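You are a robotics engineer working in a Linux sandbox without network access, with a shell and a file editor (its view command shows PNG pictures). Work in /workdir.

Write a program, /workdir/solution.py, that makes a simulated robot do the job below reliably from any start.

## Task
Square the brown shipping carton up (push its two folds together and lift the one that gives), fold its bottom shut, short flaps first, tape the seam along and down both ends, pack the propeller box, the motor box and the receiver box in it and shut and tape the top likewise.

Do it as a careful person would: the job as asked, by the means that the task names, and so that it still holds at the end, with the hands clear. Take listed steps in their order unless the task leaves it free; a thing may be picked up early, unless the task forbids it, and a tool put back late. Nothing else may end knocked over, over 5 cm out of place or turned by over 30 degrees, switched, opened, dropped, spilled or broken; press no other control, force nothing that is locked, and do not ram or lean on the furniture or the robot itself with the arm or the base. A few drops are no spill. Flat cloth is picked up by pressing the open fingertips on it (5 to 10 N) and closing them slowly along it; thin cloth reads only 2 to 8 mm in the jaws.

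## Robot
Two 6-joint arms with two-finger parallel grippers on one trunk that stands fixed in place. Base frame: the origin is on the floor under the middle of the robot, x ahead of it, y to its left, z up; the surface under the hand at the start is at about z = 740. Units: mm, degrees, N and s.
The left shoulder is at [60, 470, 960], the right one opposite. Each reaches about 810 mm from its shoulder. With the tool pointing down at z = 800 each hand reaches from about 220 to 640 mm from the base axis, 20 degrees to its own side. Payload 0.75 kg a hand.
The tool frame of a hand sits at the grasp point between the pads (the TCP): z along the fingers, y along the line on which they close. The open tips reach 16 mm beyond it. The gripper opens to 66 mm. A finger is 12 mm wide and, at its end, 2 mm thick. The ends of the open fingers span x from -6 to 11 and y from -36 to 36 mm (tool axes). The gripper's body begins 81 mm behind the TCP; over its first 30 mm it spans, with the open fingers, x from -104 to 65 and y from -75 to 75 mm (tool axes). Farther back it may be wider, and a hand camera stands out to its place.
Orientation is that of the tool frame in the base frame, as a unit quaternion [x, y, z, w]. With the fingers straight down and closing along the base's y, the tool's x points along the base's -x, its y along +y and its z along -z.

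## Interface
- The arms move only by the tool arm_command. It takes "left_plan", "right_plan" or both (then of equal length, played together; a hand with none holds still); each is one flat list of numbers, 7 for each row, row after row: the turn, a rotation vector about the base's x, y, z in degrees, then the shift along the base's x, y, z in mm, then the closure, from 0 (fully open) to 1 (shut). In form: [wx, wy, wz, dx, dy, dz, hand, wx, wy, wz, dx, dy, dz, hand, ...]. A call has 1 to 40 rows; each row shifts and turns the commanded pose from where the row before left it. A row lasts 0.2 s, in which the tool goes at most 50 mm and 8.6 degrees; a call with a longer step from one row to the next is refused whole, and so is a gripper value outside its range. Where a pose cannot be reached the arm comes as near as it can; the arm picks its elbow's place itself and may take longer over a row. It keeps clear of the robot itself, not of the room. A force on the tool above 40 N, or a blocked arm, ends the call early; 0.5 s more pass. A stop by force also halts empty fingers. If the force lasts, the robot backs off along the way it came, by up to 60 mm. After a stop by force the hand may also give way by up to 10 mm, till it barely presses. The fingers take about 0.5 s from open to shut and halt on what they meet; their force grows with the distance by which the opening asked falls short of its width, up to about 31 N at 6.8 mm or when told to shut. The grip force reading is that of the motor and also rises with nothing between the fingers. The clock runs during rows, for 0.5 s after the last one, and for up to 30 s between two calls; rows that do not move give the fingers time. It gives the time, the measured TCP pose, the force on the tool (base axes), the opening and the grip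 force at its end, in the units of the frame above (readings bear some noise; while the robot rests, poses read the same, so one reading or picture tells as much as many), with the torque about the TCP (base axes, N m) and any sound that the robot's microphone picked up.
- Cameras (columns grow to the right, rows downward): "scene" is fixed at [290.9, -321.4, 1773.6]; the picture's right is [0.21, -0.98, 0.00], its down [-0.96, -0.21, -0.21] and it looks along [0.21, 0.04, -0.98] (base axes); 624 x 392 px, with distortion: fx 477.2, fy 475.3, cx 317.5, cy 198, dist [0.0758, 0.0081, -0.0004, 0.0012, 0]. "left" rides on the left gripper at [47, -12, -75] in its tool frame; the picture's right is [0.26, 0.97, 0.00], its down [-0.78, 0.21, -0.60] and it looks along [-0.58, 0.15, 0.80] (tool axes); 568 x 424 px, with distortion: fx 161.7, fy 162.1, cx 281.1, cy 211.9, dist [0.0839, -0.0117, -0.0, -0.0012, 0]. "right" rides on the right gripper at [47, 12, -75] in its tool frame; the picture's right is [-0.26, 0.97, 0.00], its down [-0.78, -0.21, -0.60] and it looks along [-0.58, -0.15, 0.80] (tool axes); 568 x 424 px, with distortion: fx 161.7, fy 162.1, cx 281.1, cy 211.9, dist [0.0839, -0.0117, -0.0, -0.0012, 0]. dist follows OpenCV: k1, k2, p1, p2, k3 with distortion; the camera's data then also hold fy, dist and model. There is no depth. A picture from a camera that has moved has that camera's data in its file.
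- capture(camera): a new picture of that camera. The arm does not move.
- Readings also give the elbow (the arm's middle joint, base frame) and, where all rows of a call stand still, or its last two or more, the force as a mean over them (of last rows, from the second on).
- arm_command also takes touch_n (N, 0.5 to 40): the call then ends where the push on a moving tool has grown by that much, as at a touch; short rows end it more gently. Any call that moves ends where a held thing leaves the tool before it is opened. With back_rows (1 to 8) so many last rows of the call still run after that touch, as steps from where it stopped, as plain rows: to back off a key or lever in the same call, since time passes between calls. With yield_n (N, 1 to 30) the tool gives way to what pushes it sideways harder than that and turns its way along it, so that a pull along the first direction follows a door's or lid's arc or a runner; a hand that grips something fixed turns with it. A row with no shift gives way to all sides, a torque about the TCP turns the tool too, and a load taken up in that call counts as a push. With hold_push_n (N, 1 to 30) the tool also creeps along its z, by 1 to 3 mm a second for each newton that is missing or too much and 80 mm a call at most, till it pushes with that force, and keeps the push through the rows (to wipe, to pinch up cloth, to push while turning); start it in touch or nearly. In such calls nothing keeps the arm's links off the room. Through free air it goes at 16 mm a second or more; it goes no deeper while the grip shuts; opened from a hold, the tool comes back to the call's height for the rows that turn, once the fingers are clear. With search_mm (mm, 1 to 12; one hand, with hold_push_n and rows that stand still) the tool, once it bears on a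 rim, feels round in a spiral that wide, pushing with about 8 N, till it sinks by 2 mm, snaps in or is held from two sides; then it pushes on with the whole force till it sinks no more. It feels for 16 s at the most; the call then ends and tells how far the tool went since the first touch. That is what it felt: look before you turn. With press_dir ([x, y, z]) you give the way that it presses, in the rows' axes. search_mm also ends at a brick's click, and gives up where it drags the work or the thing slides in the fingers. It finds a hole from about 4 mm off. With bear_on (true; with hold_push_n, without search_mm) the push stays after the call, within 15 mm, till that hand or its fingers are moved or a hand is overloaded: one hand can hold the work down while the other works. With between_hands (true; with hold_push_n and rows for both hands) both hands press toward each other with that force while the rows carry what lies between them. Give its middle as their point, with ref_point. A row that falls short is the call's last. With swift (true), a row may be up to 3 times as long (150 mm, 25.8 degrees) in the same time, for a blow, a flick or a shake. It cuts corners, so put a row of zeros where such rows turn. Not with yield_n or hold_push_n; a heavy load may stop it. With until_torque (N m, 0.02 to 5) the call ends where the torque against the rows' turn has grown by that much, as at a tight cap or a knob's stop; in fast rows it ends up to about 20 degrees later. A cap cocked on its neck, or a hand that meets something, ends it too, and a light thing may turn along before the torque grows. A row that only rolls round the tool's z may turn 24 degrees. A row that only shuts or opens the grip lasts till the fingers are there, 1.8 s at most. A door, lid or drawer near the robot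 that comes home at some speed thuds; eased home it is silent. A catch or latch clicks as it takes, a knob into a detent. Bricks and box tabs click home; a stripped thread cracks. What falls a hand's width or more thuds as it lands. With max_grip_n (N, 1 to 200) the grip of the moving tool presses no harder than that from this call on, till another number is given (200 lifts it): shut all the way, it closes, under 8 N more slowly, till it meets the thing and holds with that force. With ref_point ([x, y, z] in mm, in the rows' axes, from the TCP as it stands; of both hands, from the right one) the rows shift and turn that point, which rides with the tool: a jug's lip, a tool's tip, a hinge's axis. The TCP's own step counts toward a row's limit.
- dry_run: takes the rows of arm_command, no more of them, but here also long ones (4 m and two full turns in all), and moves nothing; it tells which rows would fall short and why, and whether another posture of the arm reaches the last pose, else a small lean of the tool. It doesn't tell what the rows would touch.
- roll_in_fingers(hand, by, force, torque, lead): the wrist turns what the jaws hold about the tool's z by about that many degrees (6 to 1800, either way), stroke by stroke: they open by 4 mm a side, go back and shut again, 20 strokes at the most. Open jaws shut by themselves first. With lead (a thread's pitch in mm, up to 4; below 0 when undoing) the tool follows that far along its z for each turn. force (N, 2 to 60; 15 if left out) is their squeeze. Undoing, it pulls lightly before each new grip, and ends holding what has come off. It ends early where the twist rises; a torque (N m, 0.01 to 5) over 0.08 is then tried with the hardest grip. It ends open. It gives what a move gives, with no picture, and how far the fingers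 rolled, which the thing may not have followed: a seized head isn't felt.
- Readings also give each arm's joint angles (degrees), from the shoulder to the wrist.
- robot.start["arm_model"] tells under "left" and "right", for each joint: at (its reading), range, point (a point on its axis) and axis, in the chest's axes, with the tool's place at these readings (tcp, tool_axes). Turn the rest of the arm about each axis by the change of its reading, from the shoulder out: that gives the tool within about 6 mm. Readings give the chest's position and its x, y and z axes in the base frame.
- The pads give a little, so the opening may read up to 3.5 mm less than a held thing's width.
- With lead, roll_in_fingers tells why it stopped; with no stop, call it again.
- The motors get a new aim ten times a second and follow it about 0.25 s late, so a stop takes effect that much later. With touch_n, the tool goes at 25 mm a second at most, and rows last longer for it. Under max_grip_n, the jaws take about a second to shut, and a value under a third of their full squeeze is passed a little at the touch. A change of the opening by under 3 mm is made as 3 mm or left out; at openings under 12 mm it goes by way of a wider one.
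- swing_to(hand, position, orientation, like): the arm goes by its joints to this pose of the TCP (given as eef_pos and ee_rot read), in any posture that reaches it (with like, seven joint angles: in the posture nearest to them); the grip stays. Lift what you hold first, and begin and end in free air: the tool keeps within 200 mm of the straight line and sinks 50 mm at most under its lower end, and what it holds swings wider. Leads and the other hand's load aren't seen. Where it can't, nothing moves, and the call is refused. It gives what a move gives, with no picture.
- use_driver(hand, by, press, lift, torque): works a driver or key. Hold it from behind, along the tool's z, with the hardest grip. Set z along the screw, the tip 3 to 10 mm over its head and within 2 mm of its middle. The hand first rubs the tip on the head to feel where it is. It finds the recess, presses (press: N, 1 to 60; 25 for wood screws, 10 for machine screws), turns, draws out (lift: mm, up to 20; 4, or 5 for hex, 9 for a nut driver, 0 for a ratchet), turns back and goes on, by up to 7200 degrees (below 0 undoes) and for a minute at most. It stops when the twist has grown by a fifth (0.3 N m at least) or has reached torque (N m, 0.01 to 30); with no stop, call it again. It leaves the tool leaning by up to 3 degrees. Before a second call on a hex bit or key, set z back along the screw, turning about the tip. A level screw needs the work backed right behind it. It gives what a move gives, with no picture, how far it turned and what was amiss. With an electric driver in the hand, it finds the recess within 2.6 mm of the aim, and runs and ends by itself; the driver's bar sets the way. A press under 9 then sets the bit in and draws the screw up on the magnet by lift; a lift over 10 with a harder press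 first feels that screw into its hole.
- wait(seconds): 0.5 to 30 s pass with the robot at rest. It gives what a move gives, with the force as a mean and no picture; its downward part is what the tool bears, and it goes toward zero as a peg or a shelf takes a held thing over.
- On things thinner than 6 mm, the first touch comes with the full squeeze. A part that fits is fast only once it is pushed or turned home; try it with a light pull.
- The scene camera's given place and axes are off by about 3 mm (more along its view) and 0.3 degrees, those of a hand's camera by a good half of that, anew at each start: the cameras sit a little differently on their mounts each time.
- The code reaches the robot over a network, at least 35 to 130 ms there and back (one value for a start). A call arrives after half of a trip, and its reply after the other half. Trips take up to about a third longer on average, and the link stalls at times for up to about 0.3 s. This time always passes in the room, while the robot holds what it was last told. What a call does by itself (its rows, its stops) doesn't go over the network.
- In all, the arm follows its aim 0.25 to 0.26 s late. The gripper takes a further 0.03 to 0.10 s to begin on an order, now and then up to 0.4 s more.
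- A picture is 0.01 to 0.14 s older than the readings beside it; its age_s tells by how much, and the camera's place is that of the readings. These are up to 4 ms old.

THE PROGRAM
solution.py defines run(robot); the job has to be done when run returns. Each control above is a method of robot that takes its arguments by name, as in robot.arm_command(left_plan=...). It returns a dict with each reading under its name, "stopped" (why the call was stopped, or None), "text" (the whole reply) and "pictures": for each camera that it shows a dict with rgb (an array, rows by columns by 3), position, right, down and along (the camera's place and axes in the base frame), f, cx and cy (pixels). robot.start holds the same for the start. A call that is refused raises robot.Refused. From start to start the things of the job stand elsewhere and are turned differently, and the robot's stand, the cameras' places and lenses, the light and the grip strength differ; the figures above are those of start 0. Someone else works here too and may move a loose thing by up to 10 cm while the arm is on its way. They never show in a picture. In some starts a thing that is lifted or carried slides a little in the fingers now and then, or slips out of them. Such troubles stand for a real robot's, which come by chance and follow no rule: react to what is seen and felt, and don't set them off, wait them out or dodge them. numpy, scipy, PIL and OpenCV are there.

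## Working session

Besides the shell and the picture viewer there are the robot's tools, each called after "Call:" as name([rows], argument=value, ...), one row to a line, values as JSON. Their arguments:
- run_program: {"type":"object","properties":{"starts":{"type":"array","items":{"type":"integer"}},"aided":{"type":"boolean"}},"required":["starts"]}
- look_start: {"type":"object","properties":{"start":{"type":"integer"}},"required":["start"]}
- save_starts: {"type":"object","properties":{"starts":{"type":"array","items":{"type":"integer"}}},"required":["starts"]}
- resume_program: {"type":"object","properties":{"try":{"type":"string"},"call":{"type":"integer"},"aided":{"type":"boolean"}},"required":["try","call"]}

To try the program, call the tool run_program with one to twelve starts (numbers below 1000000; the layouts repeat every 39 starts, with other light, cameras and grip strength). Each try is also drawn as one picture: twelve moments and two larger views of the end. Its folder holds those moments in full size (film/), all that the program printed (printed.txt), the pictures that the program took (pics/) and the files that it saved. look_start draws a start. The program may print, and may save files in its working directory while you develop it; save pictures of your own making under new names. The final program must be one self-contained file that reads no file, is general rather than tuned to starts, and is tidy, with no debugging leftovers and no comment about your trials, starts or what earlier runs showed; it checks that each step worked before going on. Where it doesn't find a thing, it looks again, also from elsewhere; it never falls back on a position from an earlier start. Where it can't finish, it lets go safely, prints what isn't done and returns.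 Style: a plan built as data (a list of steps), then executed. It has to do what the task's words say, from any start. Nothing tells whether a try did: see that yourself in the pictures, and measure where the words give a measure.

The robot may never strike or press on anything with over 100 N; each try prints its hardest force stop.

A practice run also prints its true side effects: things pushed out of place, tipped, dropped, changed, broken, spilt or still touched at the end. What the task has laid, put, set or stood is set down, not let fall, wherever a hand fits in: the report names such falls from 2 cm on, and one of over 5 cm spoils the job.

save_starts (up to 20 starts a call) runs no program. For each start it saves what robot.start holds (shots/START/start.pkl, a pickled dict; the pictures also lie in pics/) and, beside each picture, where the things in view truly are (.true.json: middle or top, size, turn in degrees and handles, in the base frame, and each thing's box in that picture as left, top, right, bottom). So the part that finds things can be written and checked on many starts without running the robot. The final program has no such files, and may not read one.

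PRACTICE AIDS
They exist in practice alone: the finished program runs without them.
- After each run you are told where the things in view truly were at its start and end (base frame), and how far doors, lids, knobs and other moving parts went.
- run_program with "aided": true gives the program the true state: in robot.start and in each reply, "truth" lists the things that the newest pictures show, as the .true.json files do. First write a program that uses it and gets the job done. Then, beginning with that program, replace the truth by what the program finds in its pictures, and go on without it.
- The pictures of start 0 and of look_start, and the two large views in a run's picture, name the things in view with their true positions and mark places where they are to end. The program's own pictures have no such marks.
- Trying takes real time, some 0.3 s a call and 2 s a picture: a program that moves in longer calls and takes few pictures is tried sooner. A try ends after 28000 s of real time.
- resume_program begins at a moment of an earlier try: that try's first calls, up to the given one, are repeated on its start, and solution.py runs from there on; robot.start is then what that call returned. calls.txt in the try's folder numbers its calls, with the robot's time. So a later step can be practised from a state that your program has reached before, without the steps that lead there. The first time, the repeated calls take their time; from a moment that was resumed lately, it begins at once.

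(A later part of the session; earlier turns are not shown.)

```bash
cd /workdir; sed -n 420,830p dev/job.py
```

```text
    def sight_gun(self, views):
        """The gun's place and tilt."""
        searched = []
        for view in views:
            searched.append(view)
            for tilt, find, least in ((0, find_gun, 0.5), (180, find_overturned_gun, 0.4)):
                place, share = find(view)
                print('   gun', tilt, place, round(share, 2), [self.robot.truth.get('red tape gun', {}).get(k) for k in ('centre', 'yaw', 'tilt')])  #D
                if share > least:
                    return place, tilt
        print('   gun 90', [find_gun_on_edge(view) for view in searched if not self.robot.fake])  #D
        place, share = max(map(find_gun_on_edge, searched), key=lambda fit: fit[1])
        if share < 0.4:
            raise Trouble("the tape gun is not in sight")
        return place, 90

    def see_gun(self, hand, *first):
        place, self.tilt = self.sight_gun(chain(first, self.views(hand, "right", GUN_LOOKOUTS)))
        if self.gun is None or not (self.tilt or self.handled or apart(place, self.gun) < 40):
            self.gun_home = place  # someone else has put it there
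        self.gun, self.handled = place, False
        return place

    def calibrate(self):
        """Show the flat carton to all cameras, to learn how far the readings of the joints are off."""
        body, eyes = self.body, self.eyes
        body.go(**self.rest, by_joints=True, within=99)
        flat, scene = self.see_blank(), eyes.look()
        middle = at(flat, TABLE) + SHORT / 2 * heading(flat[2])
        shots = {hand: [] for hand in HANDS}
        for left, right in zip(*(survey_poses(hand, middle, eyes.mounts[hand][1][:, 2]) for hand in HANDS)):
            body.go(left=left, right=right, by_joints=True, within=99)
            for hand in HANDS:
                shots[hand].append((eyes.look(hand), body[hand].q))
        eyes.calibrate(scene, shots, flat)

    def survey(self):
        body, eyes = self.body, self.eyes
        body.go(left=lookout(*BOX_LOOKOUTS[0]), right=lookout(*GUN_LOOKOUTS[0]), by_joints=True, within=99)
        left, right = eyes.look("left"), eyes.look("right")
        body.go(**self.rest, by_joints=True, within=99)
        scene = eyes.look()
        near, side = np.transpose([table_edges(view) for view in (scene, left, right)])
        self.edges, self.leaflet = (np.median(near), min(side[:2])), find_leaflet(scene)
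        self.ahead = np.clip(self.edges[0] - 260, 0, 40)
        print('   edges', near, side, 'leaflet', self.leaflet)  #D
        self.see_blank()
        self.see_gun(None, right, scene)
        for name in BOXES:
            self.see_box(name, None, scene, left)

    def cramped(self):
        """By how much the leaflet's foot stands nearer than the flat carton's far edge will lie."""
        if self.leaflet is None:
            return 0
        foot = at(self.leaflet, 0) + np.outer(np.linspace(-215, 215, 44), heading(self.leaflet[2]))
        return max(0, STATIONS["flat"][0][0] + self.ahead + 144 - foot[foot[:, 1] > -260, 0].min(initial=999))

    def make_room(self):
        """Ease the leaflet back, by well under 5 cm and only once, where it leaves too little room."""
        body, way = self.body, min(self.cramped() - 8, NUDGE - self.nudged)
        if way > 6:
            back = heading(self.leaflet[2] + 90)
            p, R, grip = pressing(at(self.leaflet, TABLE + 22) + 12 * back, self.leaflet[2] + 90, 20)
            self.travel(right=(p - 20 * back + 40 * Z, R, grip), within=5)
            body.go(right=(p - 12 * back,), speed=12)
            self.nudged, self.leaflet = self.nudged + way, self.leaflet + way * back
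            body.move(right=(p + way * back,), speed=5)
            body.move(right=body.shift("right", 40 * Z - 20 * back), speed=15)
            self.withdraw("right")
            seen = find_leaflet(self.eyes.look())
            print('   leaflet', self.leaflet, seen, self.robot.truth.get('leaflet'))  #D
            if seen is not None:
                self.leaflet = seen

    def roomy(self):
        return self.cramped() < 55

    # ------------------------------------------------------------ boxes

    def draw_near(self, name):
        """Drag a box that lies too far off to be lifted."""
        body, size, place = self.body, BOXES[name].size, self.boxes[name]
        solids, away = self.obstacles(name), at(place, 960) - SHOULDER["left"]
        others, options = skin(solids[2:]), []
        for hand in HANDS:
            for first, last, grip, pull, merit in drags(hand, size, place):
                gain, free = norm(away) - norm(away + pull), min(room(hand, *first, solids), room(hand, *last, solids), 10)
                if gain > 30 and free > 1:
                    crowded = max(0, 15 - distance(others, lying(size, place + pull)))
                    options.append((free + merit + gain / 15 - crowded, hand, first, last, grip, pull))
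        if not options:
            raise Trouble(f"the {name} is out of reach")
        _, hand, (p, R), (end, end_axes), grip, pull = max(options, key=lambda option: option[0])
        print('   drag', hand, _, grip, pull)  #D
        self.travel(**{hand: (p + 60 * Z, R, 0)}, within=5)
        seen = self.see_box(name, hand)
        if apart(place, seen, 180) < 20 and norm(body[hand].p - p) < 80:
            off = at(seen - place, 0)
            body.go(**{hand: (p + off + 28 * Z, R, grip)}, speed=15, within=2)
            body.go(**{hand: (p + off,)}, speed=8, within=4)
            body.move(**{hand: (None, None, grip or 1)}, hold=2)
            body.move(**{hand: (end + off, end_axes)}, speed=12)
            body.move(**{hand: body.shift(hand, -0.1 * pull if grip else 0, grip)}, hold=2)
            body.move(**{hand: body.shift(hand, 60 * Z)}, speed=15)
            self.boxes[name] = seen + pull
            self.withdraw(hand)
            self.see_box(name, None)

    def grip_for(self, name, grips):
        """The best of these grips that the left hand can get on a box as it lies: yaw, lean and where along it. Or None."""
        place, size, solids = self.boxes[name], BOXES[name].size, self.obstacles(name)
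        worth, *grip = max((min(room("left", *box_grip(at(place, TABLE), yaw, size, *grip), solids), 14) - rank, yaw, *grip)
                           for yaw in (place[2], place[2] + 180) for rank, grip in enumerate(grips))
        return grip if worth > 3 else None

    def pick(self, name, grips):
        """Take a box up with the left hand."""
        body, size = self.body, BOXES[name].size
        if name not in self.boxes:
            self.see_box(name, None)
        for attempt in range(8):
            place, choice = self.boxes[name], self.grip_for(name, grips)
            if choice is None:
                (self.park if self.grip_for(name, PLAIN_GRIPS) else self.draw_near)(name)
                continue
            yaw, *grip = choice
            p, R = box_grip(at(place, TABLE), yaw, size, *grip)
            self.travel(left=(p + 70 * Z, R, 0), within=5)
            seen = self.see_box(name, "left")
            if apart(place, seen, 180) < 20 and (norm(body["left"].p - p) < 90 or attempt > 3):
                break
        else:
            raise Trouble(f"the left hand finds no grip on the {name}")
        foot, yaw = at(seen, TABLE), yaw + wrap(seen[2] - place[2], 180)
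        p, R = box_grip(foot, yaw, size, *grip)
        if norm(body["left"].p - p) > 110:
            self.travel(left=(p + 70 * Z, R, 0))
        body.go(left=(p + 30 * Z, R), speed=18, within=2)
        body.go(left=(p,), speed=10, within=99)
        if body["left"].p[2] > p[2] + 9:
            raise Trouble(f"the fingers came down on the {name}")
        body.move(left=(None, None, 1), hold=2)
        if abs(body["left"].width - size[1]) > 6:
            raise Trouble(f"the fingers missed the {name}")
        self.loads["left"] = [placed(parcel(size), R.T @ (foot - p), R.T @ turn(Z * yaw))]
        self.held = name, grip, A([*seen[:2], yaw])
        del self.boxes[name]
        body.move(left=(p + 70 * Z,), speed=18)

    def release(self):
        """Let go of a box that has been set down, and lift the hand off it."""
        body, name = self.body, self.held[0]
        if body["left"].width < BOXES[name].size[1] - 6:
            raise Trouble(f"the {name} is no longer in the fingers")
        body.move(left=(None, None, 0), hold=2)
        self.unload("left")
        body.move(left=body.shift("left", 70 * Z), speed=18)

    def row(self):
        """The y from which on a box is clear of the work."""
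        return min(self.edges[1] - 40, 290)

    def free_place(self, size, grips, row):
        """The nearest free place from a row on, toward the table's left end, at which a box can be held with these grips."""
        (near, side), solids = self.edges, self.obstacles()
        start, others = max(near - 10, 235), skin(solids[2:])
        places = [A([x, y, 0]) for x in np.arange(start + size[0] / 2, 680, 4) for y in np.arange(row, side - 29, 10)]
        for place in sorted(places, key=lambda place: place[0] + 4 * place[1]):
            if distance(others, lying(np.add(size, (22, 48, 0)), place)) > 2 and all(
                    room("left", *box_grip(at(place, TABLE), 0, size, *grip), solids) > 4 for grip in grips):
                return place
        return None

    def set_down(self):
        """Park the box in the hand, ready for packing; failing that, lay it where it is easier to take, or where it was."""
        body, (name, grip, origin), size = self.body, self.held, BOXES[self.held[0]].size
        wishes = (PACKING[name][0], self.row()), (PLAIN_GRIPS[0], 140)
        places = (self.free_place(size, (grip, next_grip), row) for next_grip, row in wishes)
        place = next((place for place in places if place is not None), origin)
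        p, R = box_grip(at(place, TABLE), place[2], size, *grip)
        self.travel(left=(p + 65 * Z, R), within=5)
        body.go(left=(p + 14 * Z,), speed=16, within=4)
        body.move(left=(p,), speed=5)
        self.release()
        self.boxes[name] = place
        if place is not origin and place[1] >= self.row():
            self.parked.add(name)

    def park(self, name):
        for _ in range(2):
            self.parked.discard(name)
            self.pick(name, PLAIN_GRIPS)
            self.set_down()
            if name in self.parked:
                break

    def clear_table(self):
        for name in BOXES.keys() - self.boxes.keys():
            self.see_box(name, None)
        for name in sorted(BOXES.keys() - self.parked, key=lambda name: norm(at(self.boxes[name], 960) - SHOULDER["left"])):
            self.park(name)

    def table_clear(self):
        self.withdraw("left")
        for name in BOXES:
            if self.see_box(name, None)[1] < self.row() - 25:
                self.parked.discard(name)
        return len(self.parked) == len(BOXES)

    def pack(self, name):
        body, (grip, way) = self.body, PACKING[name]
        self.pick(name, [grip])
        yaw = self.carton[2]
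        way = [box_grip(at(self.carton, TABLE) + turn(Z * yaw) @ step, yaw + 90, BOXES[name].size, *grip) for step in way]
        self.approach(left=way[0], within=4)
        body.go(left=way[1], speed=16, within=2)
        body.move(left=way[2:], speed=5)
        if norm(body["left"].p - way[-1][0]) > 10:
            raise Trouble(f"the {name} does not go down into the carton")
        self.release()
        self.put = name
        body.move(left=way[0], speed=20)

    def packed(self, name):
        """Whether the box shows in the carton: by its colour or, under glare, as a patch where it was let go."""
        self.withdraw("left")
        place = self.see_carton()
        shares = (inside_shares(view, BOXES[name], place, PACKING[name][1][-1]) for view in self.views(None, "left", INSIDE_LOOKOUTS))
        return any(coloured > 0.15 or (name == self.put and covered > 0.8) for coloured, covered in shares)

    # ------------------------------------------------------------ squaring up

    def place_blank(self):
        """Drag the flat carton to where both hands reach it."""
        self.carton = None
        body, goal = self.body, self.station("flat") - min(self.cramped(), 18) * X
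        for _ in range(4):
            if apart(self.see_blank(), goal) < 14:
                return
            places, solids = np.linspace(self.flat, goal, 5), self.obstacles()
            ways = [[pressing(at(place, TABLE + 12) + turn(Z * place[2]) @ [100, 25, 0], place[2] + swing, lean) for place in places]
                    for lean in (10, 0, 20, 30) for swing in (90, 110, 130, 70, 50)]
            way = max(ways, key=lambda way: min(20, *(room("right", p, R, solids) for p, R, _ in way)))
            p, R, grip = way[0]
            self.travel(right=(p + 60 * Z, R, grip))
            body.go(right=(p + 10 * Z,), speed=18, within=4)
            body.move(right=[(p,), (p, None, None, -10 * Z)], speed=5)
            rise, push = (body["right"].p[2] - p[2]) * Z, 4 * unit(way[-1][0] - p) - 10 * Z
            body.move(right=[(p + rise, R, None, push) for p, R, _ in way], speed=14)
            body.move(right=[body.shift("right", 0, None, NO_PUSH), body.shift("right", 60 * Z)], speed=20)
            self.flat = goal
            self.withdraw("right")
        raise Trouble("the flat carton does not follow the fingers")

    def opening_grips(self, x, y, yaw, rise, lift, angle, back_bend, front_bend, pull):
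        axes = carton_axes(yaw, rise)
        u, n, h = axes.T
        k, s = cs(angle)
        across = SHORT * (k * u + s * h)
        origin = at(A([x + self.ahead / 2, y, 0]) - across / 2, TABLE + lift + (HINGE_LONG + FLAP) * cs(rise)[1])
        hinge = origin - HINGE_LONG * n
        front = flap_grip(hinge + FRONT_AT * u + 2 * h, axes, -1, front_bend, FRONT_FAN, PINCH)
        back = flap_grip(hinge + (BACK_AT - SHORT) * u + across + 5 * h, axes, 1, back_bend, BACK_FAN, PINCH)
        force = pull * (k * h - s * u)
        return (*front, None, -force), (*back, None, force)

    def catch_flap(self):
        """Hold the flat carton down, and get a finger under the flap of the wall that lies uppermost."""
        body = self.body
        origin, axes = at(self.flat, TABLE), carton_axes(self.flat[2])
        u, n, _ = axes.T
        spot, hold, _ = reaching("left", origin + 125 * u + 15 * n + 12 * Z)
        hinge = origin + BACK_AT * u - HINGE_LONG * n + 11 * Z
        R = flap_grip(hinge, axes, 1, np.interp(self.flat[0], (404, 425), (69, 62)), BACK_FAN, 0)[1]  # steeper near the robot's stand
        near_tip = TIP * R[:, 2] + SPAN / 2 * R[:, 1]
        start = at(hinge - (FLAP + 7) * n - near_tip, TABLE + lowest(R))
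        body.go(left=(spot + 90 * Z, hold, 0), right=(start + 110 * Z, R, 0), by_joints=True, within=9)
        body.go(left=(spot + 10 * Z,), right=(start + 10 * Z,), within=4)
        body.move(left=[(spot,), (spot, None, None, -15 * Z)], right=[(start,), (start, None, None, -3 * Z)], speed=6)
        start[2] = body["right"].p[2]
        body.move(left=(None, None, None, -15 * Z - 2 * n),
                  right=[(start + 2 * Z, None, None, NO_PUSH), (start + 8 * n + 3.5 * Z,), (start + 10 * n + 5 * Z, None, None, 3 * n)], speed=4)
        for bend, depth in ((10, 6), (25, 8), (40, 10), (55, 12), (66, 14)):
            k, s = cs(bend)
            edge = hinge + FLAP * (s * Z - k * n)
            push = 2.5 * (k * n - s * Z) + min(4, bend / 7) * (k * Z + s * n)
            body.move(left=(None, None, None, -15 * Z - (push @ n) * n), right=(edge + depth * R[:, 2] - near_tip, None, None, push), speed=9)
        p, R = flap_grip(hinge, axes, 1, 62, BACK_FAN, PINCH)
        body.move(right=(p, R, 1), speed=9, hold=2)
        self.robot.tr()  #D
        if body["right"].width < 1.5:
            raise Trouble("the flap slipped off the finger")

    def pull_open(self):
        """Raise the carton by that flap, take the opposite one, draw the walls apart and stand it on end."""
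        body = self.body
        back_off = level(SHOULDER["left"] - body["left"].p)
        body.move(left=[body.shift("left", 0, None, NO_PUSH), body.shift("left", 30 * Z + 30 * back_off),
                        body.shift("left", 150 * Z + 130 * back_off)], right=body.shift("right", 0, None, NO_PUSH))
        (p, R, *_), back = self.opening_grips(345, -85, -88, 45, 2, 2, 42, 0, 0)
        body.go(left=(p - 150 * R[:, 2], R, 0.45), by_joints=True, within=9)
        body.go(right=back, speed=20)
        body.go(left=(p - 55 * R[:, 2], R, 0.45))
        body.go(left=(p,), speed=12)
        body.move(left=(None, None, 1), hold=3)
        if min(body[hand].width for hand in HANDS) < 1.5:
            raise Trouble("the hands do not hold both flaps")
        stages = [self.opening_grips(*stage) for stage in (
            (338, -82, -92, 50, 10, 10, 35, 0, 1), (335, -80, -97, 55, 16, 20, 30, 0, 2), (335, -80, -105, 64, 20, 33, 27, 3, 3),
            (335, -80, -112, 72, 20, 45, 25, 5, 3), (340, -75, -121, 82, 20, 58, 22, 8, 3), (350, -70, -131, 90, 18, 75, 20, 10, 3),
            (360, -65, -142, 90, 18, 92, 20, 12, 3), (365, -60, -148, 90, 18, 104, 20, 12, 3), (370, -55, -140, 90, 16, 88, 20, 6, 1),
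            (375, -50, -131, 90, 12, 74, 20, 2, 0), (375, -50, -131, 90, 1, 74, 20, 2, 0))]
        for part in (stages[:8], stages[8:]):
            body.move(left=[front for front, _ in part], right=[back for _, back in part], speed=12)
            self.robot.tr()  #D
        self.carton = A([375 + self.ahead / 2, -50, -131, 66, 0, 0, -23, 0])
        body.move(left=(None, None, 0.5), right=(None, None, 0.5), hold=3)
        body.move(**{hand: body.shift(hand, -45 * body[hand].R[:, 2]) for hand in HANDS}, speed=15)
        body.go(**AWAY, by_joints=True, within=99)

    def stands(self):
        guess = A([375, -50, -131, 60, 0, 0, -23, 0.0]) if self.carton is None else self.carton
        self.withdraw(*HANDS)
        view = self.eyes.look()
        fit = find_carton(view, guess, CARTON_DOUBT, False, self.arms(view))
        print('   stands', fit.values, round(fit.share, 2))  #D
        self.carton = fit.values if fit.share > 0.55 else None
        return self.carton is not None

    def fold_grips(self, middle, diagonal, angle, depth, width, push):
        k, s = cs(angle)
        across = A([LONG + SHORT * k, SHORT * s])
        e, bisector = heading(diagonal), heading(diagonal - bearing(across) + angle / 2)
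        grips = {}
        for hand, side in SIDE.items():
            R = leaning(side * bisector, 65, np.cross(side * bisector, Z))
            tips = at(middle, TABLE + FLAP + HINGE_LONG) - side * (e * norm(across) / 2 - depth * bisector)
            grips[hand] = tips - TIP * R[:, 2], R, 1 - width / SPAN, side * push * e
        return grips

    def push_folds(self):
        """Push the two folds together, past square, till the carton springs back to square."""
        body, end, goal = self.body, self.station("short flaps") + 36 * Z, 137
        for _ in range(4):
            x, y, yaw, rest = self.carton[:4]
            if rest > 89.5:
                break
            k, s = cs(rest)
            start = A([x, y, yaw + bearing([LONG + SHORT * k, SHORT * s])])
            width = 24 + (rest - 63) * 0.6
            if self.resting("left"):
                self.approach(**self.fold_grips(start, start[2], rest, -45, width, 0), within=5)
            body.go(**self.fold_grips(start, start[2], rest, -8, width, 0), speed=15, within=3)
            stages = []
            for share in np.linspace(0, 1, 6):
                angle = rest + share * (goal - rest)
                k, s = cs(angle)
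                force = min(550, 16 * (angle - rest)) * math.hypot(LONG + SHORT * k, SHORT * s) / (LONG * SHORT * s)
                k, s = cs(angle / 2)
                reach, place = width / 2 / cs(rest / 2)[1] + share, start + share * (end - start)
                stages.append(self.fold_grips(place, place[2], angle, reach * k - 8, 2 * reach * s, force))
            body.move(**together(stages), speed=8)
            self.robot.tr()  #D
            body.move(**self.fold_grips(end, end[2], 88, -10, 48, 0), speed=10)
            body.go(**self.fold_grips(end, end[2], 88, -45, 48, 0), speed=20, within=99)
            self.carton[:4] = *end[:2], end[2] - 35, 88
            seen = self.glimpse(0.55)
            self.carton = self.see_carton() if seen is None else seen
            print('   pushed', self.carton)  #D
            goal = min(goal + 91.5 - self.carton[3], 141)
        self.withdraw(*HANDS)

    def square_up(self):
        """A carton that is even a little askew would shear when its short flaps are pushed in."""
        station = self.station("short flaps")
        if self.carton[3] < (89 if max(self.carton[[5, 7]]) < 30 else 82):
            if apart(self.carton, station) > 125 or abs(self.carton[2] - station[2]) > 20:
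                self.slide("short flaps")
            self.push_folds()

    def square(self):
        return 86 < self.see_carton()[3] < 98

    # ------------------------------------------------------------ flaps

    def fold_short(self):
        """Bend both short flaps in so far that they spring back to about level."""
        body, yaw, middle = self.body, self.carton[2], self.rim_middle() - HINGE_LONG * Z
        ways = {}
        for hand, side in SIDE.items():
            inward = side * heading(yaw)
            hinge = middle - inward * LONG / 2 + HINGE_SHORT * Z + 3 * heading(yaw + 90)
            ways[hand] = []
            for bend, reach, lean in ((-12, 69, 25), (0, 69, 25), (15, 69, 25), (30, 69, 25), (45, 68, 25), (65, 65, 25), (85, 61, 25),
                                      (105, 57, 23), (130, 55, 15), (160, 55, 2)):
                k, s = cs(bend)
                normal = s * Z - k * inward
                R = leaning(inward, lean, heading(yaw - 90))
                tip = hinge + reach * (k * Z + s * inward) + (BOARD + 1 + 5.5 * abs(R[:, 0] @ normal)) * normal
                push = np.clip(bend / 35, 0, 1) * 240 / reach * (-normal - 0.6 * max(k, 0) * Z)
                ways[hand].append((tip - R @ [3.5, 0, TIP], R, 0, push))
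        self.approach(**{hand: (way[0][0] + 37 * Z, way[0][1], way[0][2]) for hand, way in ways.items()})
        body.go(**{hand: way[0] for hand, way in ways.items()}, speed=20)
        for i in range(1, 6):
            body.move(**{hand: way[i] for hand, way in ways.items()}, speed=7)
            ahead = [side * heading(yaw) @ (body[hand].p - ways[hand][i][0]) for hand, side in SIDE.items()]
            if i in (3, 4) and not self.upright and max(self.carton[[5, 7]]) < 15 and shear_seen(
                    [self.eyes.look(hand) for hand in HANDS], self.carton, 15 * i - 32):
                body.move(**{hand: way[0] for hand, way in ways.items()}, speed=7)
                raise Trouble("the carton shears")
```

```bash
cd /workdir; sed -n 830,1210p dev/job.py
```

```text
                raise Trouble("the carton shears")
            if i == 3 and max(self.carton[[5, 7]]) < 15 and max(ahead) > 6 + 99 * self.robot.fake:
                raise Trouble("a hand does not bear on its flap")
        body.move(**{hand: way[6:] for hand, way in ways.items()}, speed=9, hold=20)
        self.robot.tr()  #D
        if body.lag(*HANDS) < 16 + 99 * self.robot.fake:
            self.carton[[5, 7]] = 90
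        body.move(**{hand: [(*way[8][:3], way[8][3] / 2), (*way[7][:3], NO_PUSH), way[6][:3], (way[6][0] + 75 * Z,)]
                     for hand, way in ways.items()}, speed=14)

    def short_flaps_down(self):
        return self.square() and min(self.carton[[5, 7]]) > 72

    def slide(self, station):
        """Take the open carton along the table by a long flap: by the back one in the right hand, where that can be reached."""
        body, goal, height = self.body, self.station(station), self.rim_middle()[2]
        if max(self.carton[[4, 6]]) > 20 or (norm(self.carton[:2] - goal[:2]) < 12 and abs(self.carton[2] - goal[2]) < 3.5):
            return
        places = np.linspace(self.carton[:3], goal, 5)

        def grips(outward, along, fan, roll):
            """From over the flap at the start to over it at the goal."""
            for (x, y, yaw), reach in zip(places[[0, 0, 1, 2, 3, 4, 4]], (112, 72, 72, 72, 72, 72, 112)):
                hinge = A([x, y, height]) + outward * (SHORT + BOARD) / 2 * heading(yaw + self.carton[3]) + along * heading(yaw)
                p, R = flap_grip(hinge, carton_axes(yaw, 90), outward, -self.carton[5 + outward], fan, reach)
                yield p, R @ turn(roll * Z)

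        def worth(choice):
            return min(25, *(ease(choice[0], *pose) for pose in grips(*choice[1:]))) - abs(choice[3]) / 20 - abs(choice[2]) / 20

        choice = max(product(["right"], [1], [0], range(0, 50, 5), [0]), key=worth)
        if worth(choice) < 0:
            choice = max(product(HANDS, (1, -1), (0, -60, 60), range(-45, 46, 15), (0, 180)), key=worth)
        print('    slide', choice, worth(choice))  #D
        hand, way = choice[0], list(grips(*choice[1:]))
        self.approach(**{hand: (*way[0], 0)})
        body.go(**{hand: way[1]}, speed=15)
        body.move(**{hand: (None, None, 1)}, hold=3)
        if body[hand].width < 1.5:
            raise Trouble("the fingers missed the flap")
        body.move(**{hand: way[2:-1]}, speed=16)
        body.move(**{hand: (None, None, 0.3)}, hold=2)
        body.move(**{hand: way[-1]}, speed=20)
        self.carton[:3] = goal
        if apart(self.see_carton(), goal) > 25:
            raise Trouble("the carton did not follow the hand")

    def fold_long(self):
        """Fold the long flaps down; the left hand stays on them."""
        body, rim_middle, (yaw, _, front, _, back, _) = self.body, self.rim_middle(), self.carton[2:]
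        self.top, across, self.stroked = rim_middle + BOARD * Z, heading(yaw + 90), False

        def on_flap(inward, bend, reach):
            k, s = cs(bend)
            normal = s * Z - k * inward
            return rim_middle + 42 * heading(yaw) - inward * SHORT / 2 + reach * (k * Z + s * inward) + BOARD * normal, normal

        def left(bend, reach, force):
            spot, normal = on_flap(across, bend, reach)
            R = leaning(across, 42 + max(bend, 0) / 9, heading(yaw + 180))
            return spot + 16 * heading(yaw) + 6.5 * abs(R[:, 0] @ normal) * normal - R @ [3.5, 0, TIP], R, 0, -force * normal

        def right(bend, reach, force):
            spot, normal = on_flap(-across, bend, reach)
            R = leaning(-across, 42 - bend / 4, -across)
            return spot - R @ [3.5, 35, TIP], R, 0, -force * normal

        brace, start = left(0, -14, 0), right(back - 14, 66, 0)
        self.approach(left=(brace[0] - 40 * across, *brace[1:3]), right=(start[0] + 25 * unit(across + Z * (back > 0)), *start[1:3]))
        body.go(left=(brace[0] - 6 * across,), right=start, speed=20)
        body.move(left=brace, right=right(back - 3, 66, 0), speed=5)
        steps = [(back + 15, 66, 2.5), (back + 30, 66, 4.5)] if back < 0 else []
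        steps += [step for step in ((35, 64, 5.5), (55, 62, 6), (75, 59, 6.5), (90, 57, 7)) if step[0] > back - 5]
        for part in filter(None, (steps[:3], steps[3:])):
            body.move(left=[left(0, -14, force * cs(bend)[0]) for bend, _, force in part], right=[right(*step) for step in part], speed=9)
        hook, steps = right(90, 57, 10), [(15, 70, 2.5), (30, 70, 5), (45, 72, 5.5), (58, 80, 5), (70, 89, 4.5), (81, 95, 4.5), (90, 97, 5)]
        reach = np.interp(front, *np.transpose(steps)[:2])
        clear = [left(0, 90, 0)] if front > 20 else []
        body.move(left=[(brace[0] - 22 * across,), *clear, left(front - 14, reach, 0)], right=hook, speed=14)
        steps = [(front, reach, 0)] + [step for step in steps if step[0] > front - 3]
        for part in filter(None, (steps[:3], steps[3:5], steps[5:])):
            body.move(left=[left(*step) for step in part],
                      right=[(*hook[:3], hook[3] - force * cs(bend)[0] * across) for bend, _, force in part], speed=9)
            self.robot.tr()  #D
            if body.lag("left") > 22 + 99 * self.robot.fake:
                raise Trouble("the long flaps jam")
        body.move(left=(None, None, None, -13 * Z), right=(None, None, None, NO_PUSH))
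        body.move(right=body.shift("right", 80 * Z + 40 * across), speed=20)
        self.carton[4:] = 90
        self.top[:2] = self.see_carton((8, 8, 3, 2, 0, 0, 0, 0))[:2]

    # ------------------------------------------------------------ taping

    def grasp_handle(self, pose, within):
        self.body.go(right=pose, speed=12, within=within)
        self.body.move(right=(None, None, 1), hold=4)
        if not 17 < self.body["right"].width < 30:
            raise Trouble("the fingers missed the gun's handle")
        self.handled = True

    def move_gun(self, goal):
        """Take the next step toward having the gun lie at the goal."""
        if self.tilt == 90:
            self.tip_gun()
        elif self.tilt == 180 or abs(wrap(self.gun[2] - goal[2])) > 70:
            self.swing_gun(goal)
        else:
            self.drag_gun(goal)

    def tip_gun(self):
        """Tip the gun from its edge over onto its plate."""
        body, toward = self.body, heading(self.gun[2] + 90)
        p, R, grip = reaching("right", at(self.gun, TABLE + 90) + 32 * heading(self.gun[2]), width=0)
        self.travel(right=(p - 70 * toward + 60 * Z, R, grip))
        body.go(right=(p - 70 * toward,), speed=15, within=4)
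        self.handled = True
        body.move(right=[(p + 45 * toward,), (p + 45 * toward + 60 * Z, R, 0)], speed=7)
        self.see_gun(None)

    def drag_gun(self, goal):
        """Draw the gun along the table by its handle."""
        body, place, solids = self.body, self.gun, self.obstacles()
        lean = max(range(0, 35, 5), key=lambda lean: min(12, *(room("right", *handle_grip(end, lean), solids) for end in (place, goal))))
        p, R = handle_grip(place, lean)
        self.travel(right=(p + 80 * Z, R, 0), within=5)
        if apart(place, self.see_gun("right")) < 20:
            way = [handle_grip(step, lean) for step in np.linspace(self.gun, goal, 5)]
            self.travel(right=(way[0][0] + 70 * Z, way[0][1], 0), within=3)
            self.grasp_handle(way[0], 4)
            body.move(right=way[1:], speed=8)
            body.move(right=(None, None, 0), hold=3)
            body.move(right=body.shift("right", 80 * Z), speed=15)
            self.gun = goal
            self.see_gun("right")

    def swing_gun(self, goal):
        """Let the gun hang from the tail of its handle, and lay it down again near the goal, the right way up."""
        solids, options = self.obstacles()[:-len(GUN)], []

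        def worth(way):
            return min(8, *(room("right", *pose, solids) for pose in way))

        for jaws in (1, -1):
            lift = max(hoists(self.gun, cs(self.tilt)[0], jaws), key=worth)
            places = [goal + [ahead, 0, swing] for ahead in (0, 40, -40, 80) for swing in (0, -15, 15, -30, -45)]
            place, lay = max(((place, tail_way(place, 1, jaws, LAY_DOWN)) for place in places), key=lambda option: worth(option[1]))
            options.append((min(worth(lift), worth(lay)), lift, place, lay))
        merit, lift, *self.way_back = max(options, key=lambda option: option[0])
        print('    swing', [o[0] for o in options], self.way_back[0])  #D
        if merit < -3:
            raise Trouble("the fallen tape gun is out of reach")
        self.travel(right=(*lift[0], 0), within=3)
        self.grasp_handle(lift[1], 4)
        self.loads["right"], self.body["right"].weight = [HANGING], (NO_PUSH, 5 * Z)
        self.body.move(right=lift[2:], speed=9)
        self.robot.tr()  #D
        self.return_gun()

    def take_gun(self):
        body, arm = self.body, self.body["right"]
        for _ in range(6):
            place, way = self.gun, easy_gun_way(self.gun)
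            if way is None or self.tilt:
                self.move_gun(handy_gun_place(self.gun_home))
                continue
            self.travel(right=(*way[0], 0), within=5)
            if apart(place, self.see_gun("right")) < 20 and easy_gun_way(self.gun):
                break
        else:
            raise Trouble("the right hand finds no grip on the tape gun")
        way = easy_gun_way(self.gun)
        home = self.gun_home if easy_gun_way(self.gun_home) else self.gun
        self.way_back = home, easy_gun_way(home)[::-1]
        self.travel(right=(*way[0], 0), within=2.5)
        self.grasp_handle(way[1], 2.5)
        arm.weight, arm.point = (-GUN_TOOL.T @ GUN_GRIP, 6 * Z), GUN_TOOL.T @ (ROLLER - GUN_GRIP)
        self.loads["right"], self.slip = [placed(GUN, -GUN_TOOL.T @ GUN_GRIP, GUN_TOOL.T)], np.zeros(6)
        body.move(right=way[2:], speed=9)
        self.feel_gun()

    def feel_gun(self):
        """See how the gun sits in the fingers. Returns where its roller is."""
        arm, view = self.body["right"], self.eyes.look("right")

        def pose(slip):
            axes = arm.R @ (turn(slip[3:]) @ GUN_TOOL).T
            return arm.p - axes @ (GUN_GRIP + slip[:3]), axes

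        slip, share = max((match_gun(view, pose, guess, A([8, 1.5, 6, 4, 10, 5.0]), (40, 25, 12, 6, 3, 2))
                           for guess in (self.slip, self.slip * [1, 1, 1, 0, 1, 0])), key=lambda fit: fit[1])
        if share > 0.15:
            self.slip = slip
        p, axes = pose(self.slip)
        self.robot.gun(p, axes, slip, share)  #D
        return p + axes @ ROLLER

    def roller_at(self, along, up, pitch, forward_push=0, upward_push=0):
        travel = heading(self.carton[2])
        roller = self.top + along * travel + up * Z + self.drift * np.cross(Z, travel)
        pose = gun_pose(roller, travel, pitch, GUN_GRIP + self.slip[:3], turn(self.slip[3:]) @ GUN_TOOL)
        return *pose, None, forward_push * travel + upward_push * Z

    def roll(self, way):
        """Lead the roller along a way, keeping it on the seam. Returns how far above the top it ends."""
        for step in way:
            self.body.move(right=self.roller_at(*step), speed=8)
            roller = self.feel_gun() - self.top
            self.drift -= 0.6 * roller @ heading(self.carton[2] + 90)
        return roller[2]

    def tape(self):
        """Up the far end, along the seam and down the near end in one stroke, while the left hand holds the carton."""
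        body, along, across, self.drift = self.body, heading(self.carton[2]), heading(self.carton[2] + 90), 0
        p, R, *_ = self.roller_at(-160, -43, 88)
        self.travel(right=(p + 130 * across + 40 * Z, R))
        body.go(right=(p,), speed=20, within=3)
        self.feel_gun()
        body.go(right=self.roller_at(-146, -43, 88), speed=8)
        self.roll(START_WALL)
        aside = -66 * across - 30 * along
        body.move(left=[body.shift("left", *step) for step in (
            (0, None, NO_PUSH), (18 * Z,), (18 * Z + aside,), (aside,), (aside, None, -14 * Z))], speed=14)
        if self.roll(SEAM + CORNER) > -3:
            self.roll(WIDE_CORNER)
        self.roll(END_WALL)
        for step in CUT:
            self.roll([step])
            if body.heard[-1:] == ["snap"]:
                break
        self.stroked = True
        p, R, *_ = self.roller_at(160, 50, 50)
        body.move(right=[self.roller_at(160, -30, 55), (p, R), (p + 130 * across + 20 * Z,)], speed=14)
        body.move(left=[body.shift("left", 0, None, NO_PUSH), body.shift("left", 60 * Z + aside / 2)], speed=20)

    def return_gun(self):
        body, (place, way) = self.body, self.way_back
        self.travel(right=way[0])
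        body.move(right=way[1:-1], speed=9)
        self.unload("right")
        self.gun, self.tilt = place, 0
        body.move(right=(None, None, 0.2), hold=3)
        body.move(right=way[-1], speed=15)
        self.see_gun("right")

    def tidy_up(self):
        for _ in range(3):
            if self.tidy():
                break
            self.move_gun(self.gun_home)

    def tidy(self):
        """Whether the gun lies as it was found. This leaves the hands clear."""
        off = self.see_gun(None) - self.gun_home
        return not self.tilt and norm(off[:2]) < 25 and abs(wrap(off[2])) < 16

    def sealed(self):
        """Whether the long flaps stay shut under tape; without it they spring half open."""
        if min(self.see_carton()[[4, 6]]) > 78 and self.stroked and self.tape_shows():
            return True
        self.carton[[4, 6]] = self.carton[[4, 6]].clip(max=53)
        return False

    def tape_shows(self):
        """Whether the tape shows along the seam and down both ends."""
        top, along, across = self.rim_middle() + BOARD * Z, heading(self.carton[2]), heading(self.carton[2] + 90)
        shares = [taped(self.eyes.look(), top - 110 * along, along, across, 220)]
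        for hand, side in SIDE.items():
            edge = top + side * (LONG / 2 + BOARD) * along
            seen = []
            for pose in wall_lookouts(hand, self.eyes.mounts[hand], edge - 25 * Z, side * along, self.obstacles())[:9:4]:
                if min(shares) > 0.7 and max(seen, default=0) <= 0.7:
                    self.travel(**{hand: (*pose, 0)}, within=99)
                    seen.append(taped(self.eyes.look(hand), edge - 14 * Z, -Z, across, 20))
            shares.append(max(seen, default=1))
            self.withdraw(hand)
        print('    sealed', shares, self.robot.truth.get('red tape gun'))  #D
        return min(shares) > 0.7

    # ------------------------------------------------------------ turning over

    def turn_over(self):
        """Lift the carton between both hands, roll it over and set it down on its bottom."""
        body, place = self.body, self.carton[:3]
        station, end = self.station("turning"), self.station("packing")
        self.approach(**wall_grips(place, 856, 0, gap=40))
        body.go(**wall_grips(place, 856, 0, gap=6), speed=12)
        body.move(**together([wall_grips(place, 856, 0), wall_grips(place, 856, 0, 10)]), speed=3, hold=1)
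        if body.lag(*HANDS) > 14 + 99 * self.robot.fake:
            raise Trouble("the carton is not between the hands")
        body.move(**together([wall_grips(place, 885, 0, 10), wall_grips(station, 930, 0, 10)]), speed=14)
        body.move(**together([wall_grips(station, 930, roll, 10) for roll in range(15, 181, 15)]), speed=16)
        self.robot.tr()  #D
        self.upright, self.carton = True, A([*end, 180 - self.carton[3], 0, 0, 0, 0])
        body.move(**together([wall_grips(end, 840, 180, 10), wall_grips(end, 813, 180, 10)]), speed=10)
        body.move(**together([wall_grips(end, 813, 180), wall_grips(end, 822, 180, gap=40)]), speed=10)

    def turned(self):
        return self.square() and self.upright

    def spread_flaps(self):
        """Bend the long top flaps outward, to make way for the hand."""
        body, yaw, stages = self.body, self.carton[2], []
        for bend, reach, lean in ((-20, 68, 28), (-4, 68, 26), (13, 68, 24), (30, 66, 20), (45, 64, 16), (62, 62, 14)):
            k, s = cs(bend)
            stages.append({})
            for hand, side in SIDE.items():
                outward = -side * heading(yaw + 90)
                normal, R = s * Z - k * outward, leaning(-outward, lean, np.cross(outward, Z))
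                tip = self.rim_middle() + BOARD * Z + SHORT / 2 * outward + reach * (k * Z + s * outward)
                push = -np.clip(bend / 30, 0, 1) * 330 / reach * normal
                stages[-1][hand] = tip + 6 * abs(R[:, 0] @ normal) * normal - R @ [3.5, 0, TIP], R, 0, push
        self.approach(**{hand: (p + 45 * Z, R, 0) for hand, (p, R, *_) in stages[0].items()})
        body.go(**stages[0], speed=15)
        body.move(**together(stages[1:]), speed=9, hold=3)
        body.move(**{hand: [(*stages[3][hand][:3], NO_PUSH), stages[1][hand], (stages[1][hand][0] + 45 * Z,)] for hand in HANDS}, speed=14)
        self.carton[[4, 6]] = -31

    def flaps_spread(self):
        return max(self.see_carton()[[4, 6]]) < -18


# ---------------------------------------------------------------- the plan

# A stage is a list of steps and a check, each given as a method of Job with its arguments.
# A stage without a check is made of steps that raise Trouble where they fail.
Stage = namedtuple("Stage", "title steps check")
SEAL = [(Job.slide, "seam"), (Job.fold_long,), (Job.take_gun,), (Job.tape,), (Job.return_gun,)]
PLAN = [
    Stage("calibrate the arms", [(Job.calibrate,)], None),
    Stage("find the things", [(Job.survey,)], None),
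    Stage("make room", [(Job.make_room,)], (Job.roomy,)),
    Stage("set the boxes aside", [(Job.clear_table,)], (Job.table_clear,)),
    Stage("open the flat carton", [(Job.place_blank,), (Job.catch_flap,), (Job.pull_open,)], (Job.stands,)),
    Stage("square the carton up", [(Job.square_up,)], (Job.square,)),
    Stage("fold the bottom's short flaps", [(Job.slide, "short flaps"), (Job.square_up,), (Job.fold_short,)], (Job.short_flaps_down,)),
    Stage("shut and tape the bottom", SEAL, (Job.sealed,)),
    Stage("turn the carton over", [(Job.turn_over,)], (Job.turned,)),
    Stage("spread the top's long flaps", [(Job.spread_flaps,)], (Job.flaps_spread,)),
    *(Stage(f"pack the {name}", [(Job.slide, "packing"), (Job.pack, name)], (Job.packed, name)) for name in PACKING),
    Stage("fold the top's short flaps", [(Job.slide, "short flaps"), (Job.fold_short,)], (Job.short_flaps_down,)),
    Stage("shut and tape the top", SEAL, (Job.sealed,)),
    Stage("put the tape gun back and clear the hands", [(Job.tidy_up,)], (Job.tidy,)),
]
TRIES = 4


def perform(job, stage):
    """Do a stage till its check holds, TRIES times at most."""
    def call(method, *arguments):
        print('==', method.__name__, *arguments)  #D
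        return method(job, *arguments)

    troubled = False
    for _ in range(TRIES):
        try:
            if troubled:
                job.recover()
                if stage.check and call(*stage.check):
                    return True
            troubled = False
            for step in stage.steps:
                call(*step)
            if not stage.check or call(*stage.check):
                return True
            print(f"{stage.title}: it did not work")
        except (Trouble, job.robot.Refused) as trouble:
            print(f"{stage.title}: {trouble}")
            troubled = True
    return False


def run(robot):
    job = Job(robot)
    for index, stage in enumerate(PLAN):
        if not perform(job, stage):
            with suppress(Trouble, robot.Refused):
                job.recover()
            print("Not done:", "; ".join(left.title for left in PLAN[index:]))
            return
        print("Done:", stage.title)
```

```bash
cd /workdir; ls runs | tail -8; ls runs/104*/ runs/104*/film; grep -E "^@@|swing|gun 90|CRASH|Error|stopped|^ALL" runs/104*/log.txt | cut -c1-260 | head -30; cat dev/rig.py
```

```text
101_start207
101_start208
101_start209
101_start210
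101_start211
102_start209
103_start55
104_start55
runs/104_start55/:
calls.txt
film
film.png
log.txt
pics
printed.txt
solution.py

runs/104_start55/film:
00_502s.png
01_530s.png
02_543s.png
03_572s.png
04_572s.png
05_591s.png
06_640s.png
07_670s.png
08_689s.png
09_689s.png
10_744s.png
11_754s.png
@@@@ out 0.2
@@ fell [[440.0, -464.0, 789.0], 10.0, 90]
   gun 90 [(array([ 448., -464.,    8.]), np.float32(0.88172024)), (array([ 476., -460.,   12.]), np.float32(0.513023)), (array([ 452., -464.,    8.]), np.float32(0.8877422)), (array([ 444., -472.,    8.]), np.float32(0.26727572))]
   gun 90 [(array([ 440., -364.,   32.]), np.float32(0.8860415)), (array([ 452., -360., -156.]), np.float32(0.13812198)), (array([ 440., -364.,   32.]), np.float32(0.8712923)), (array([ 300., -444., -148.]), np.float32(0.105031125))]
   gun 90 [(array([ 440., -364.,   32.]), np.float32(0.8845293)), (array([ 448., -360., -156.]), np.float32(0.12842524)), (array([ 440., -364.,   32.]), np.float32(0.8701641)), (array([ 296., -448., -148.]), np.float32(0.09765378))]
   gun 90 [(array([ 388., -276.,   56.]), np.float32(0.8567708)), (array([ 744., -436., -156.]), np.float32(0.089810975)), (array([ 340., -220.,   88.]), np.float32(0.310786)), (array([ 288., -428., -124.]), np.float32(0.1396532))]
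   gun 90 [(array([ 388., -276.,   56.]), np.float32(0.85680354)), (array([ 752., -428., -176.]), np.float32(0.09447513)), (array([ 340., -220.,   88.]), np.float32(0.31114805)), (array([ 288., -424., -124.]), np.float32(0.13226314))]
   gun 90 [(array([ 316., -232.,   92.]), np.float32(0.7585926)), (array([ 312., -304.,   96.]), np.float32(0.15731044)), (array([ 308., -204.,   96.]), np.float32(0.8019529)), (array([ 292., -432., -116.]), np.float32(0.063627675))]
@@ then [[310.0, -238.0, 789.0], 93.0, 90] [ 527.6 -566.5   16.8]
   gun 90 [(array([ 316., -232.,   92.]), np.float32(0.759116)), (array([ 308., -304.,  100.]), np.float32(0.10485331)), (array([ 308., -204.,   96.]), np.float32(0.7944862)), (array([ 292., -428., -116.]), np.float32(0.05607897))]
   gun 90 [(array([ 316., -232.,   92.]), np.float32(0.7609998)), (array([ 312., -300.,   96.]), np.float32(0.15563078)), (array([ 308., -204.,   96.]), np.float32(0.796103)), (array([ 292., -428., -116.]), np.float32(0.0663879))]
   gun 90 [(array([360., -24.,   8.]), np.float32(0.07179481)), (array([ 752., -436., -176.]), np.float32(0.090347774)), (array([ 752., -404., -176.]), np.float32(0.080727406)), (array([ 472., -860.,    0.]), np.float32(0.0071769096))]
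CRASH n play
"""dev harness: logging, truth, resume, fake robot"""
import sys, os, pickle, traceback, time; sys.path.insert(0,'/workdir/dev')
import core
from core import *
import lib
np.set_printoptions(precision=1, suppress=True, linewidth=170)
def log(self,reply,plans):
    out=f"[{self.robot.n} {reply['time_s']:.0f}s] {(reply['stopped'] or '')[:60]}{','.join(self.heard)}{[(k[:22],v) for k,v in reply.items() if 'reach' in k or 'short' in k] or ''}"
    for h in plans:
        a=self[h]; i=lambda v:' '.join('%.0f'%x for x in v)
        out+=f" {h[0].upper()} p[{i(a.p)}] e[{i(a.p-a.goal[0])}] r[{i(rotvec(a.R@a.goal[1].T))}] F[{i(a.force)}] w{a.width:.0f}"
    print(out.replace('-0 ','0 ').replace('-0]','0]'))
Body.log=log
class Count:
    def __init__(s,robot,n=0): s.r=robot; s.n=n; s.start=robot.start; s.Refused=robot.Refused; s.truth={}; s.note(s.start); s.fake=isinstance(robot,Fake)
    def note(s,r):
        for t in r.get('truth',[]) or []: s.truth[t['name'].replace('brown shipping carton','c').strip()]=t
    def __getattr__(s,k):
        if k.startswith('__'): raise AttributeError(k)
        def f(**kw):
            s.n+=1; r=getattr(s.r,k)(**kw); s.note(r)
            if k!='arm_command' and r.get('heard'): print('    HEARD',k,r['heard'])
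            return r
        return f
    def __reduce__(s): return (int,(s.n,))
    def tr(s,*cams):
        if s.fake or not s.truth: return s.truth
        s.truth={}
        for c in cams or ('scene',): s.capture(camera=c)
        c=s.truth.get('c',{}); sh=lambda k:''.join(w[0] for w in k.split()).upper().replace('F','f',1) if k.startswith('front') else ''.join(w[0] for w in k.split()).upper()
        an={k[2:]:t['now'] for k,t in s.truth.items() if 'now' in t}
        print('    truth',*[c[k] for k in ('centre','yaw','tilt') if k in c],' '.join(f'{sh(k)}={v:.0f}' for k,v in sorted(an.items(),key=lambda kv:kv[0].split()[1:]+[kv[0]]) if abs(v)>1.5))
        g=s.truth.get('red tape gun'); job=getattr(Count,'job',None)
        if g and job and g['centre'][2]>790:
            import mo,job as J; a=job.body['right']; c,G=mo.guntruth(g,a.R@J.GUN_TOOL.T); ro=c+G@J.ROLLER; loc=''
            if hasattr(job,'top'): t=heading(job.carton[2]); loc=A([t,np.cross(Z,t),Z])@(ro-job.top)
            print('    roller',ro.round(),loc,'psi %.0f'%math.degrees(math.atan2(-G[2,0],G[2,1])),'cant %.0f'%math.degrees(G[2,2]),'tcp',(G.T@(a.p-c)).round(),'slip',rotvec(G.T@a.R@J.GUN_TOOL.T).round())
        for k in s.truth:
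            if not k.startswith('c') and k not in ('red tape gun','leaflet','motor box','propeller box','receiver box'): print('    ',s.truth[k])
        return s.truth
    def gun(s,p,axes,slip,share):
        import mo,job as J; job=Count.job; t=heading(job.carton[2]); B=A([t,np.cross(Z,t),Z]); top=getattr(job,'top',Z); out='      ro %s slip %s %.2f'%((B@(p+axes@J.ROLLER-top)).round(),slip.round(),share)
        g=s.truth.pop('red tape gun',None); c=s.truth.get('c')
        if g and c and not isinstance(s.r,Fake):
            cc,G=mo.guntruth(g,axes); t=heading(c['yaw']); B=A([t,np.cross(Z,t),Z]); top=at(A(c['centre'])+86.75*B[1]*(-1 if job.upright else 1),top[2]); B=B*(-1 if job.upright else 1); B[2]=Z
            out+=' true %s psi %.0f cant %.0f'%((B@(cc+G@J.ROLLER-top)).round(),math.degrees(math.atan2(-G[2,0],G[2,1])),math.degrees(G[2,2]))
        print(out.replace('. ',' ').replace('.]',']'))
class Fake:
    Refused=KeyboardInterrupt
    def __init__(s,start):
        s.start=pickle.load(open(f'/workdir/shots/{start}/start.pkl','rb')); s.t=0
        import lay; s.start['truth']=list(lay.load(start).values())
        s.q={h:Arm(h,s.start).q for h in HANDS}; s.cmd={h:forward(h,s.q[h]-SAG) for h in HANDS}; s.w={h:66 for h in HANDS}; s.clear=None
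        s.HP={h:{} for h in HANDS}
    def pts(s,h):
        w=int(s.w[h]/11+.5)*11
        if w not in s.HP[h]: s.HP[h][w]=lib.handpts(h,w)
        p,R=forward(h,s.q[h]); P=s.HP[h][w]; return p+P@R.T,P[:,2]<-12
    def leafgap(s,P):
        import eye; j=Count.job; L=getattr(s,'leaf',None)
        if L is None: return 999
        for h in HANDS:
            if j.loads[h]: P=np.vstack([P,eye.skin(eye.placed(j.loads[h][0],*forward(h,s.q[h])),20)])
        n=-unit(L[0,3]); u=unit(L[0,1]); w=(P-L[0,0])@u; d=(P-L[0,0])@n; d=d[(w>-5)&(w<435)&(P[:,2]<1015)]
        return d.min() if len(d) else 999
    def fat(s):
        names=[f.name for f in traceback.extract_stack()]; return s.boxw() if {'pick','park','pack','set_down'}&set(names) else 23. if {'take_gun','tape','return_gun'}&set(names) else 0
    def boxw(s):
        import eye; f=sys._getframe()
        while 'name' not in f.f_locals or f.f_locals['name'] not in eye.BOXES: f=f.f_back
        return eye.BOXES[f.f_locals['name']].size[1]-2.
    def reply(s):
        r={'stopped':None,'text':'','time_s':s.t,'pictures':s.start['pictures']}
        for h in HANDS:
            p,R=forward(h,s.q[h]); j=s.q[h]*([-1,1,1,-1,1,-1] if h=='left' else 1)
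            r.update({h+'_eef_pos':p,h+'_ee_rot':Rotation.from_matrix(R).as_quat(),h+'_width':max(s.w[h],3. if not s.fat() else s.fat()),h+'_wrist_force':[0,0,0],h+'_joint angles':np.insert(j,2,0)})
        return r
    def arm_command(s,**kw):
        pl={h:A(kw[h+'_plan']).reshape(-1,7) for h in HANDS if h+'_plan' in kw}; m=[999]*4; q6={h:999 for h in pl}
        for i in range(len(next(iter(pl.values())))):
            for h,P in pl.items():
                r=P[i]; assert norm(r[:3])<8.6 and norm(r[3:6])<50,r
                p,R=s.cmd[h]; s.cmd[h]=(p+r[3:6],turn(r[:3])@R); q=inverse(h,*s.cmd[h],s.q[h]); assert q is not None
                q=q+SAG; d=q-s.q[h]; s.q[h]=s.q[h]+np.sign(d)*np.maximum(abs(d)-FRICTION,0); s.w[h]=66*(1-r[6]); q6[h]=min(q6[h],abs(q[4]))
            (a,ua),(b,ub)=s.pts('left'),s.pts('right'); both=np.vstack([a[ua],b[ub]])
            c=[lib.gap(a,b),np.maximum(both[:,0]-172,both[:,2]-835).min(),both[:,2].min()-740,s.leafgap(np.vstack([a,b]))]
            m=np.minimum(m,c); s.t+=.2
        s.t+=.6
        print('        hh %.0f plat %.0f tab %.0f thing %.0f'%tuple(m),*[f'{h[0]}{s.q[h].round().astype(int)} q6>{q6[h]:.0f}' for h in pl])
        return s.reply()
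    def capture(s,camera): return s.reply()
    def wait(s,seconds): s.t+=seconds; return s.reply()
def play(robot,first=0,last=99,state=None,after=(),before=()):
    """stages first..last of the plan; extra steps are functions of the job"""
    import job as J
    if not isinstance(robot,Fake): sys.stdout=open('log.txt','w',buffering=1)
    if state:
        job=pickle.load(open('/workdir/runs/'+state,'rb')); rb=Count(robot,job.robot); job.robot=job.body.robot=job.eyes.robot=rb
    else: rb=Count(robot); job=J.Job(rb)
    Count.job=job
    try:
        for f in before: f(job)
        for i,st in list(enumerate(J.PLAN))[first:last+1]:
            print('####',i,st.title)
            if not J.perform(job,st):
                print('FAILED',st.title)
                with suppress(Trouble): job.recover()
                return job
            if not isinstance(robot,Fake): pickle.dump(job,open(f'{i}_{rb.n}.pkl','wb'))
        for f in after: f(job)
        print('ALL DONE')
    except Exception: print('CRASH',traceback.format_exc()[-900:])
    return job
def draw(view,solids,error=np.zeros(6),found=None,sc=2):
    import eye
    im=cv2.resize(np.clip(view.rgb,0,255).astype(np.uint8)[:,:,::-1],None,fx=sc,fy=sc,interpolation=cv2.INTER_CUBIC)
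    i,w,r=eye.rim(solids,4); P=np.einsum('ni,nij->nj',w,solids[i]); o=view.place+error[:3]
    ok=(eye.entry(solids,o,P-o)>0.995)&((P-o)@view.axes[:,2]>.4*norm(P-o,axis=1))
    for u in view.pixels(P[ok],error): cv2.circle(im,tuple(int(x) for x in (u+.5)*sc),0,(255,0,0),1)
    if found is not None:
        for u in found[1]: cv2.circle(im,tuple(int(x) for x in (u+.5)*sc),2,(0,0,255),-1)
    return im
def things(path):
    import json
    d=json.load(open(path)); d=d['things'] if isinstance(d,dict) else d
    return {t['name'].replace('brown shipping carton','c').strip():t for t in d}
```

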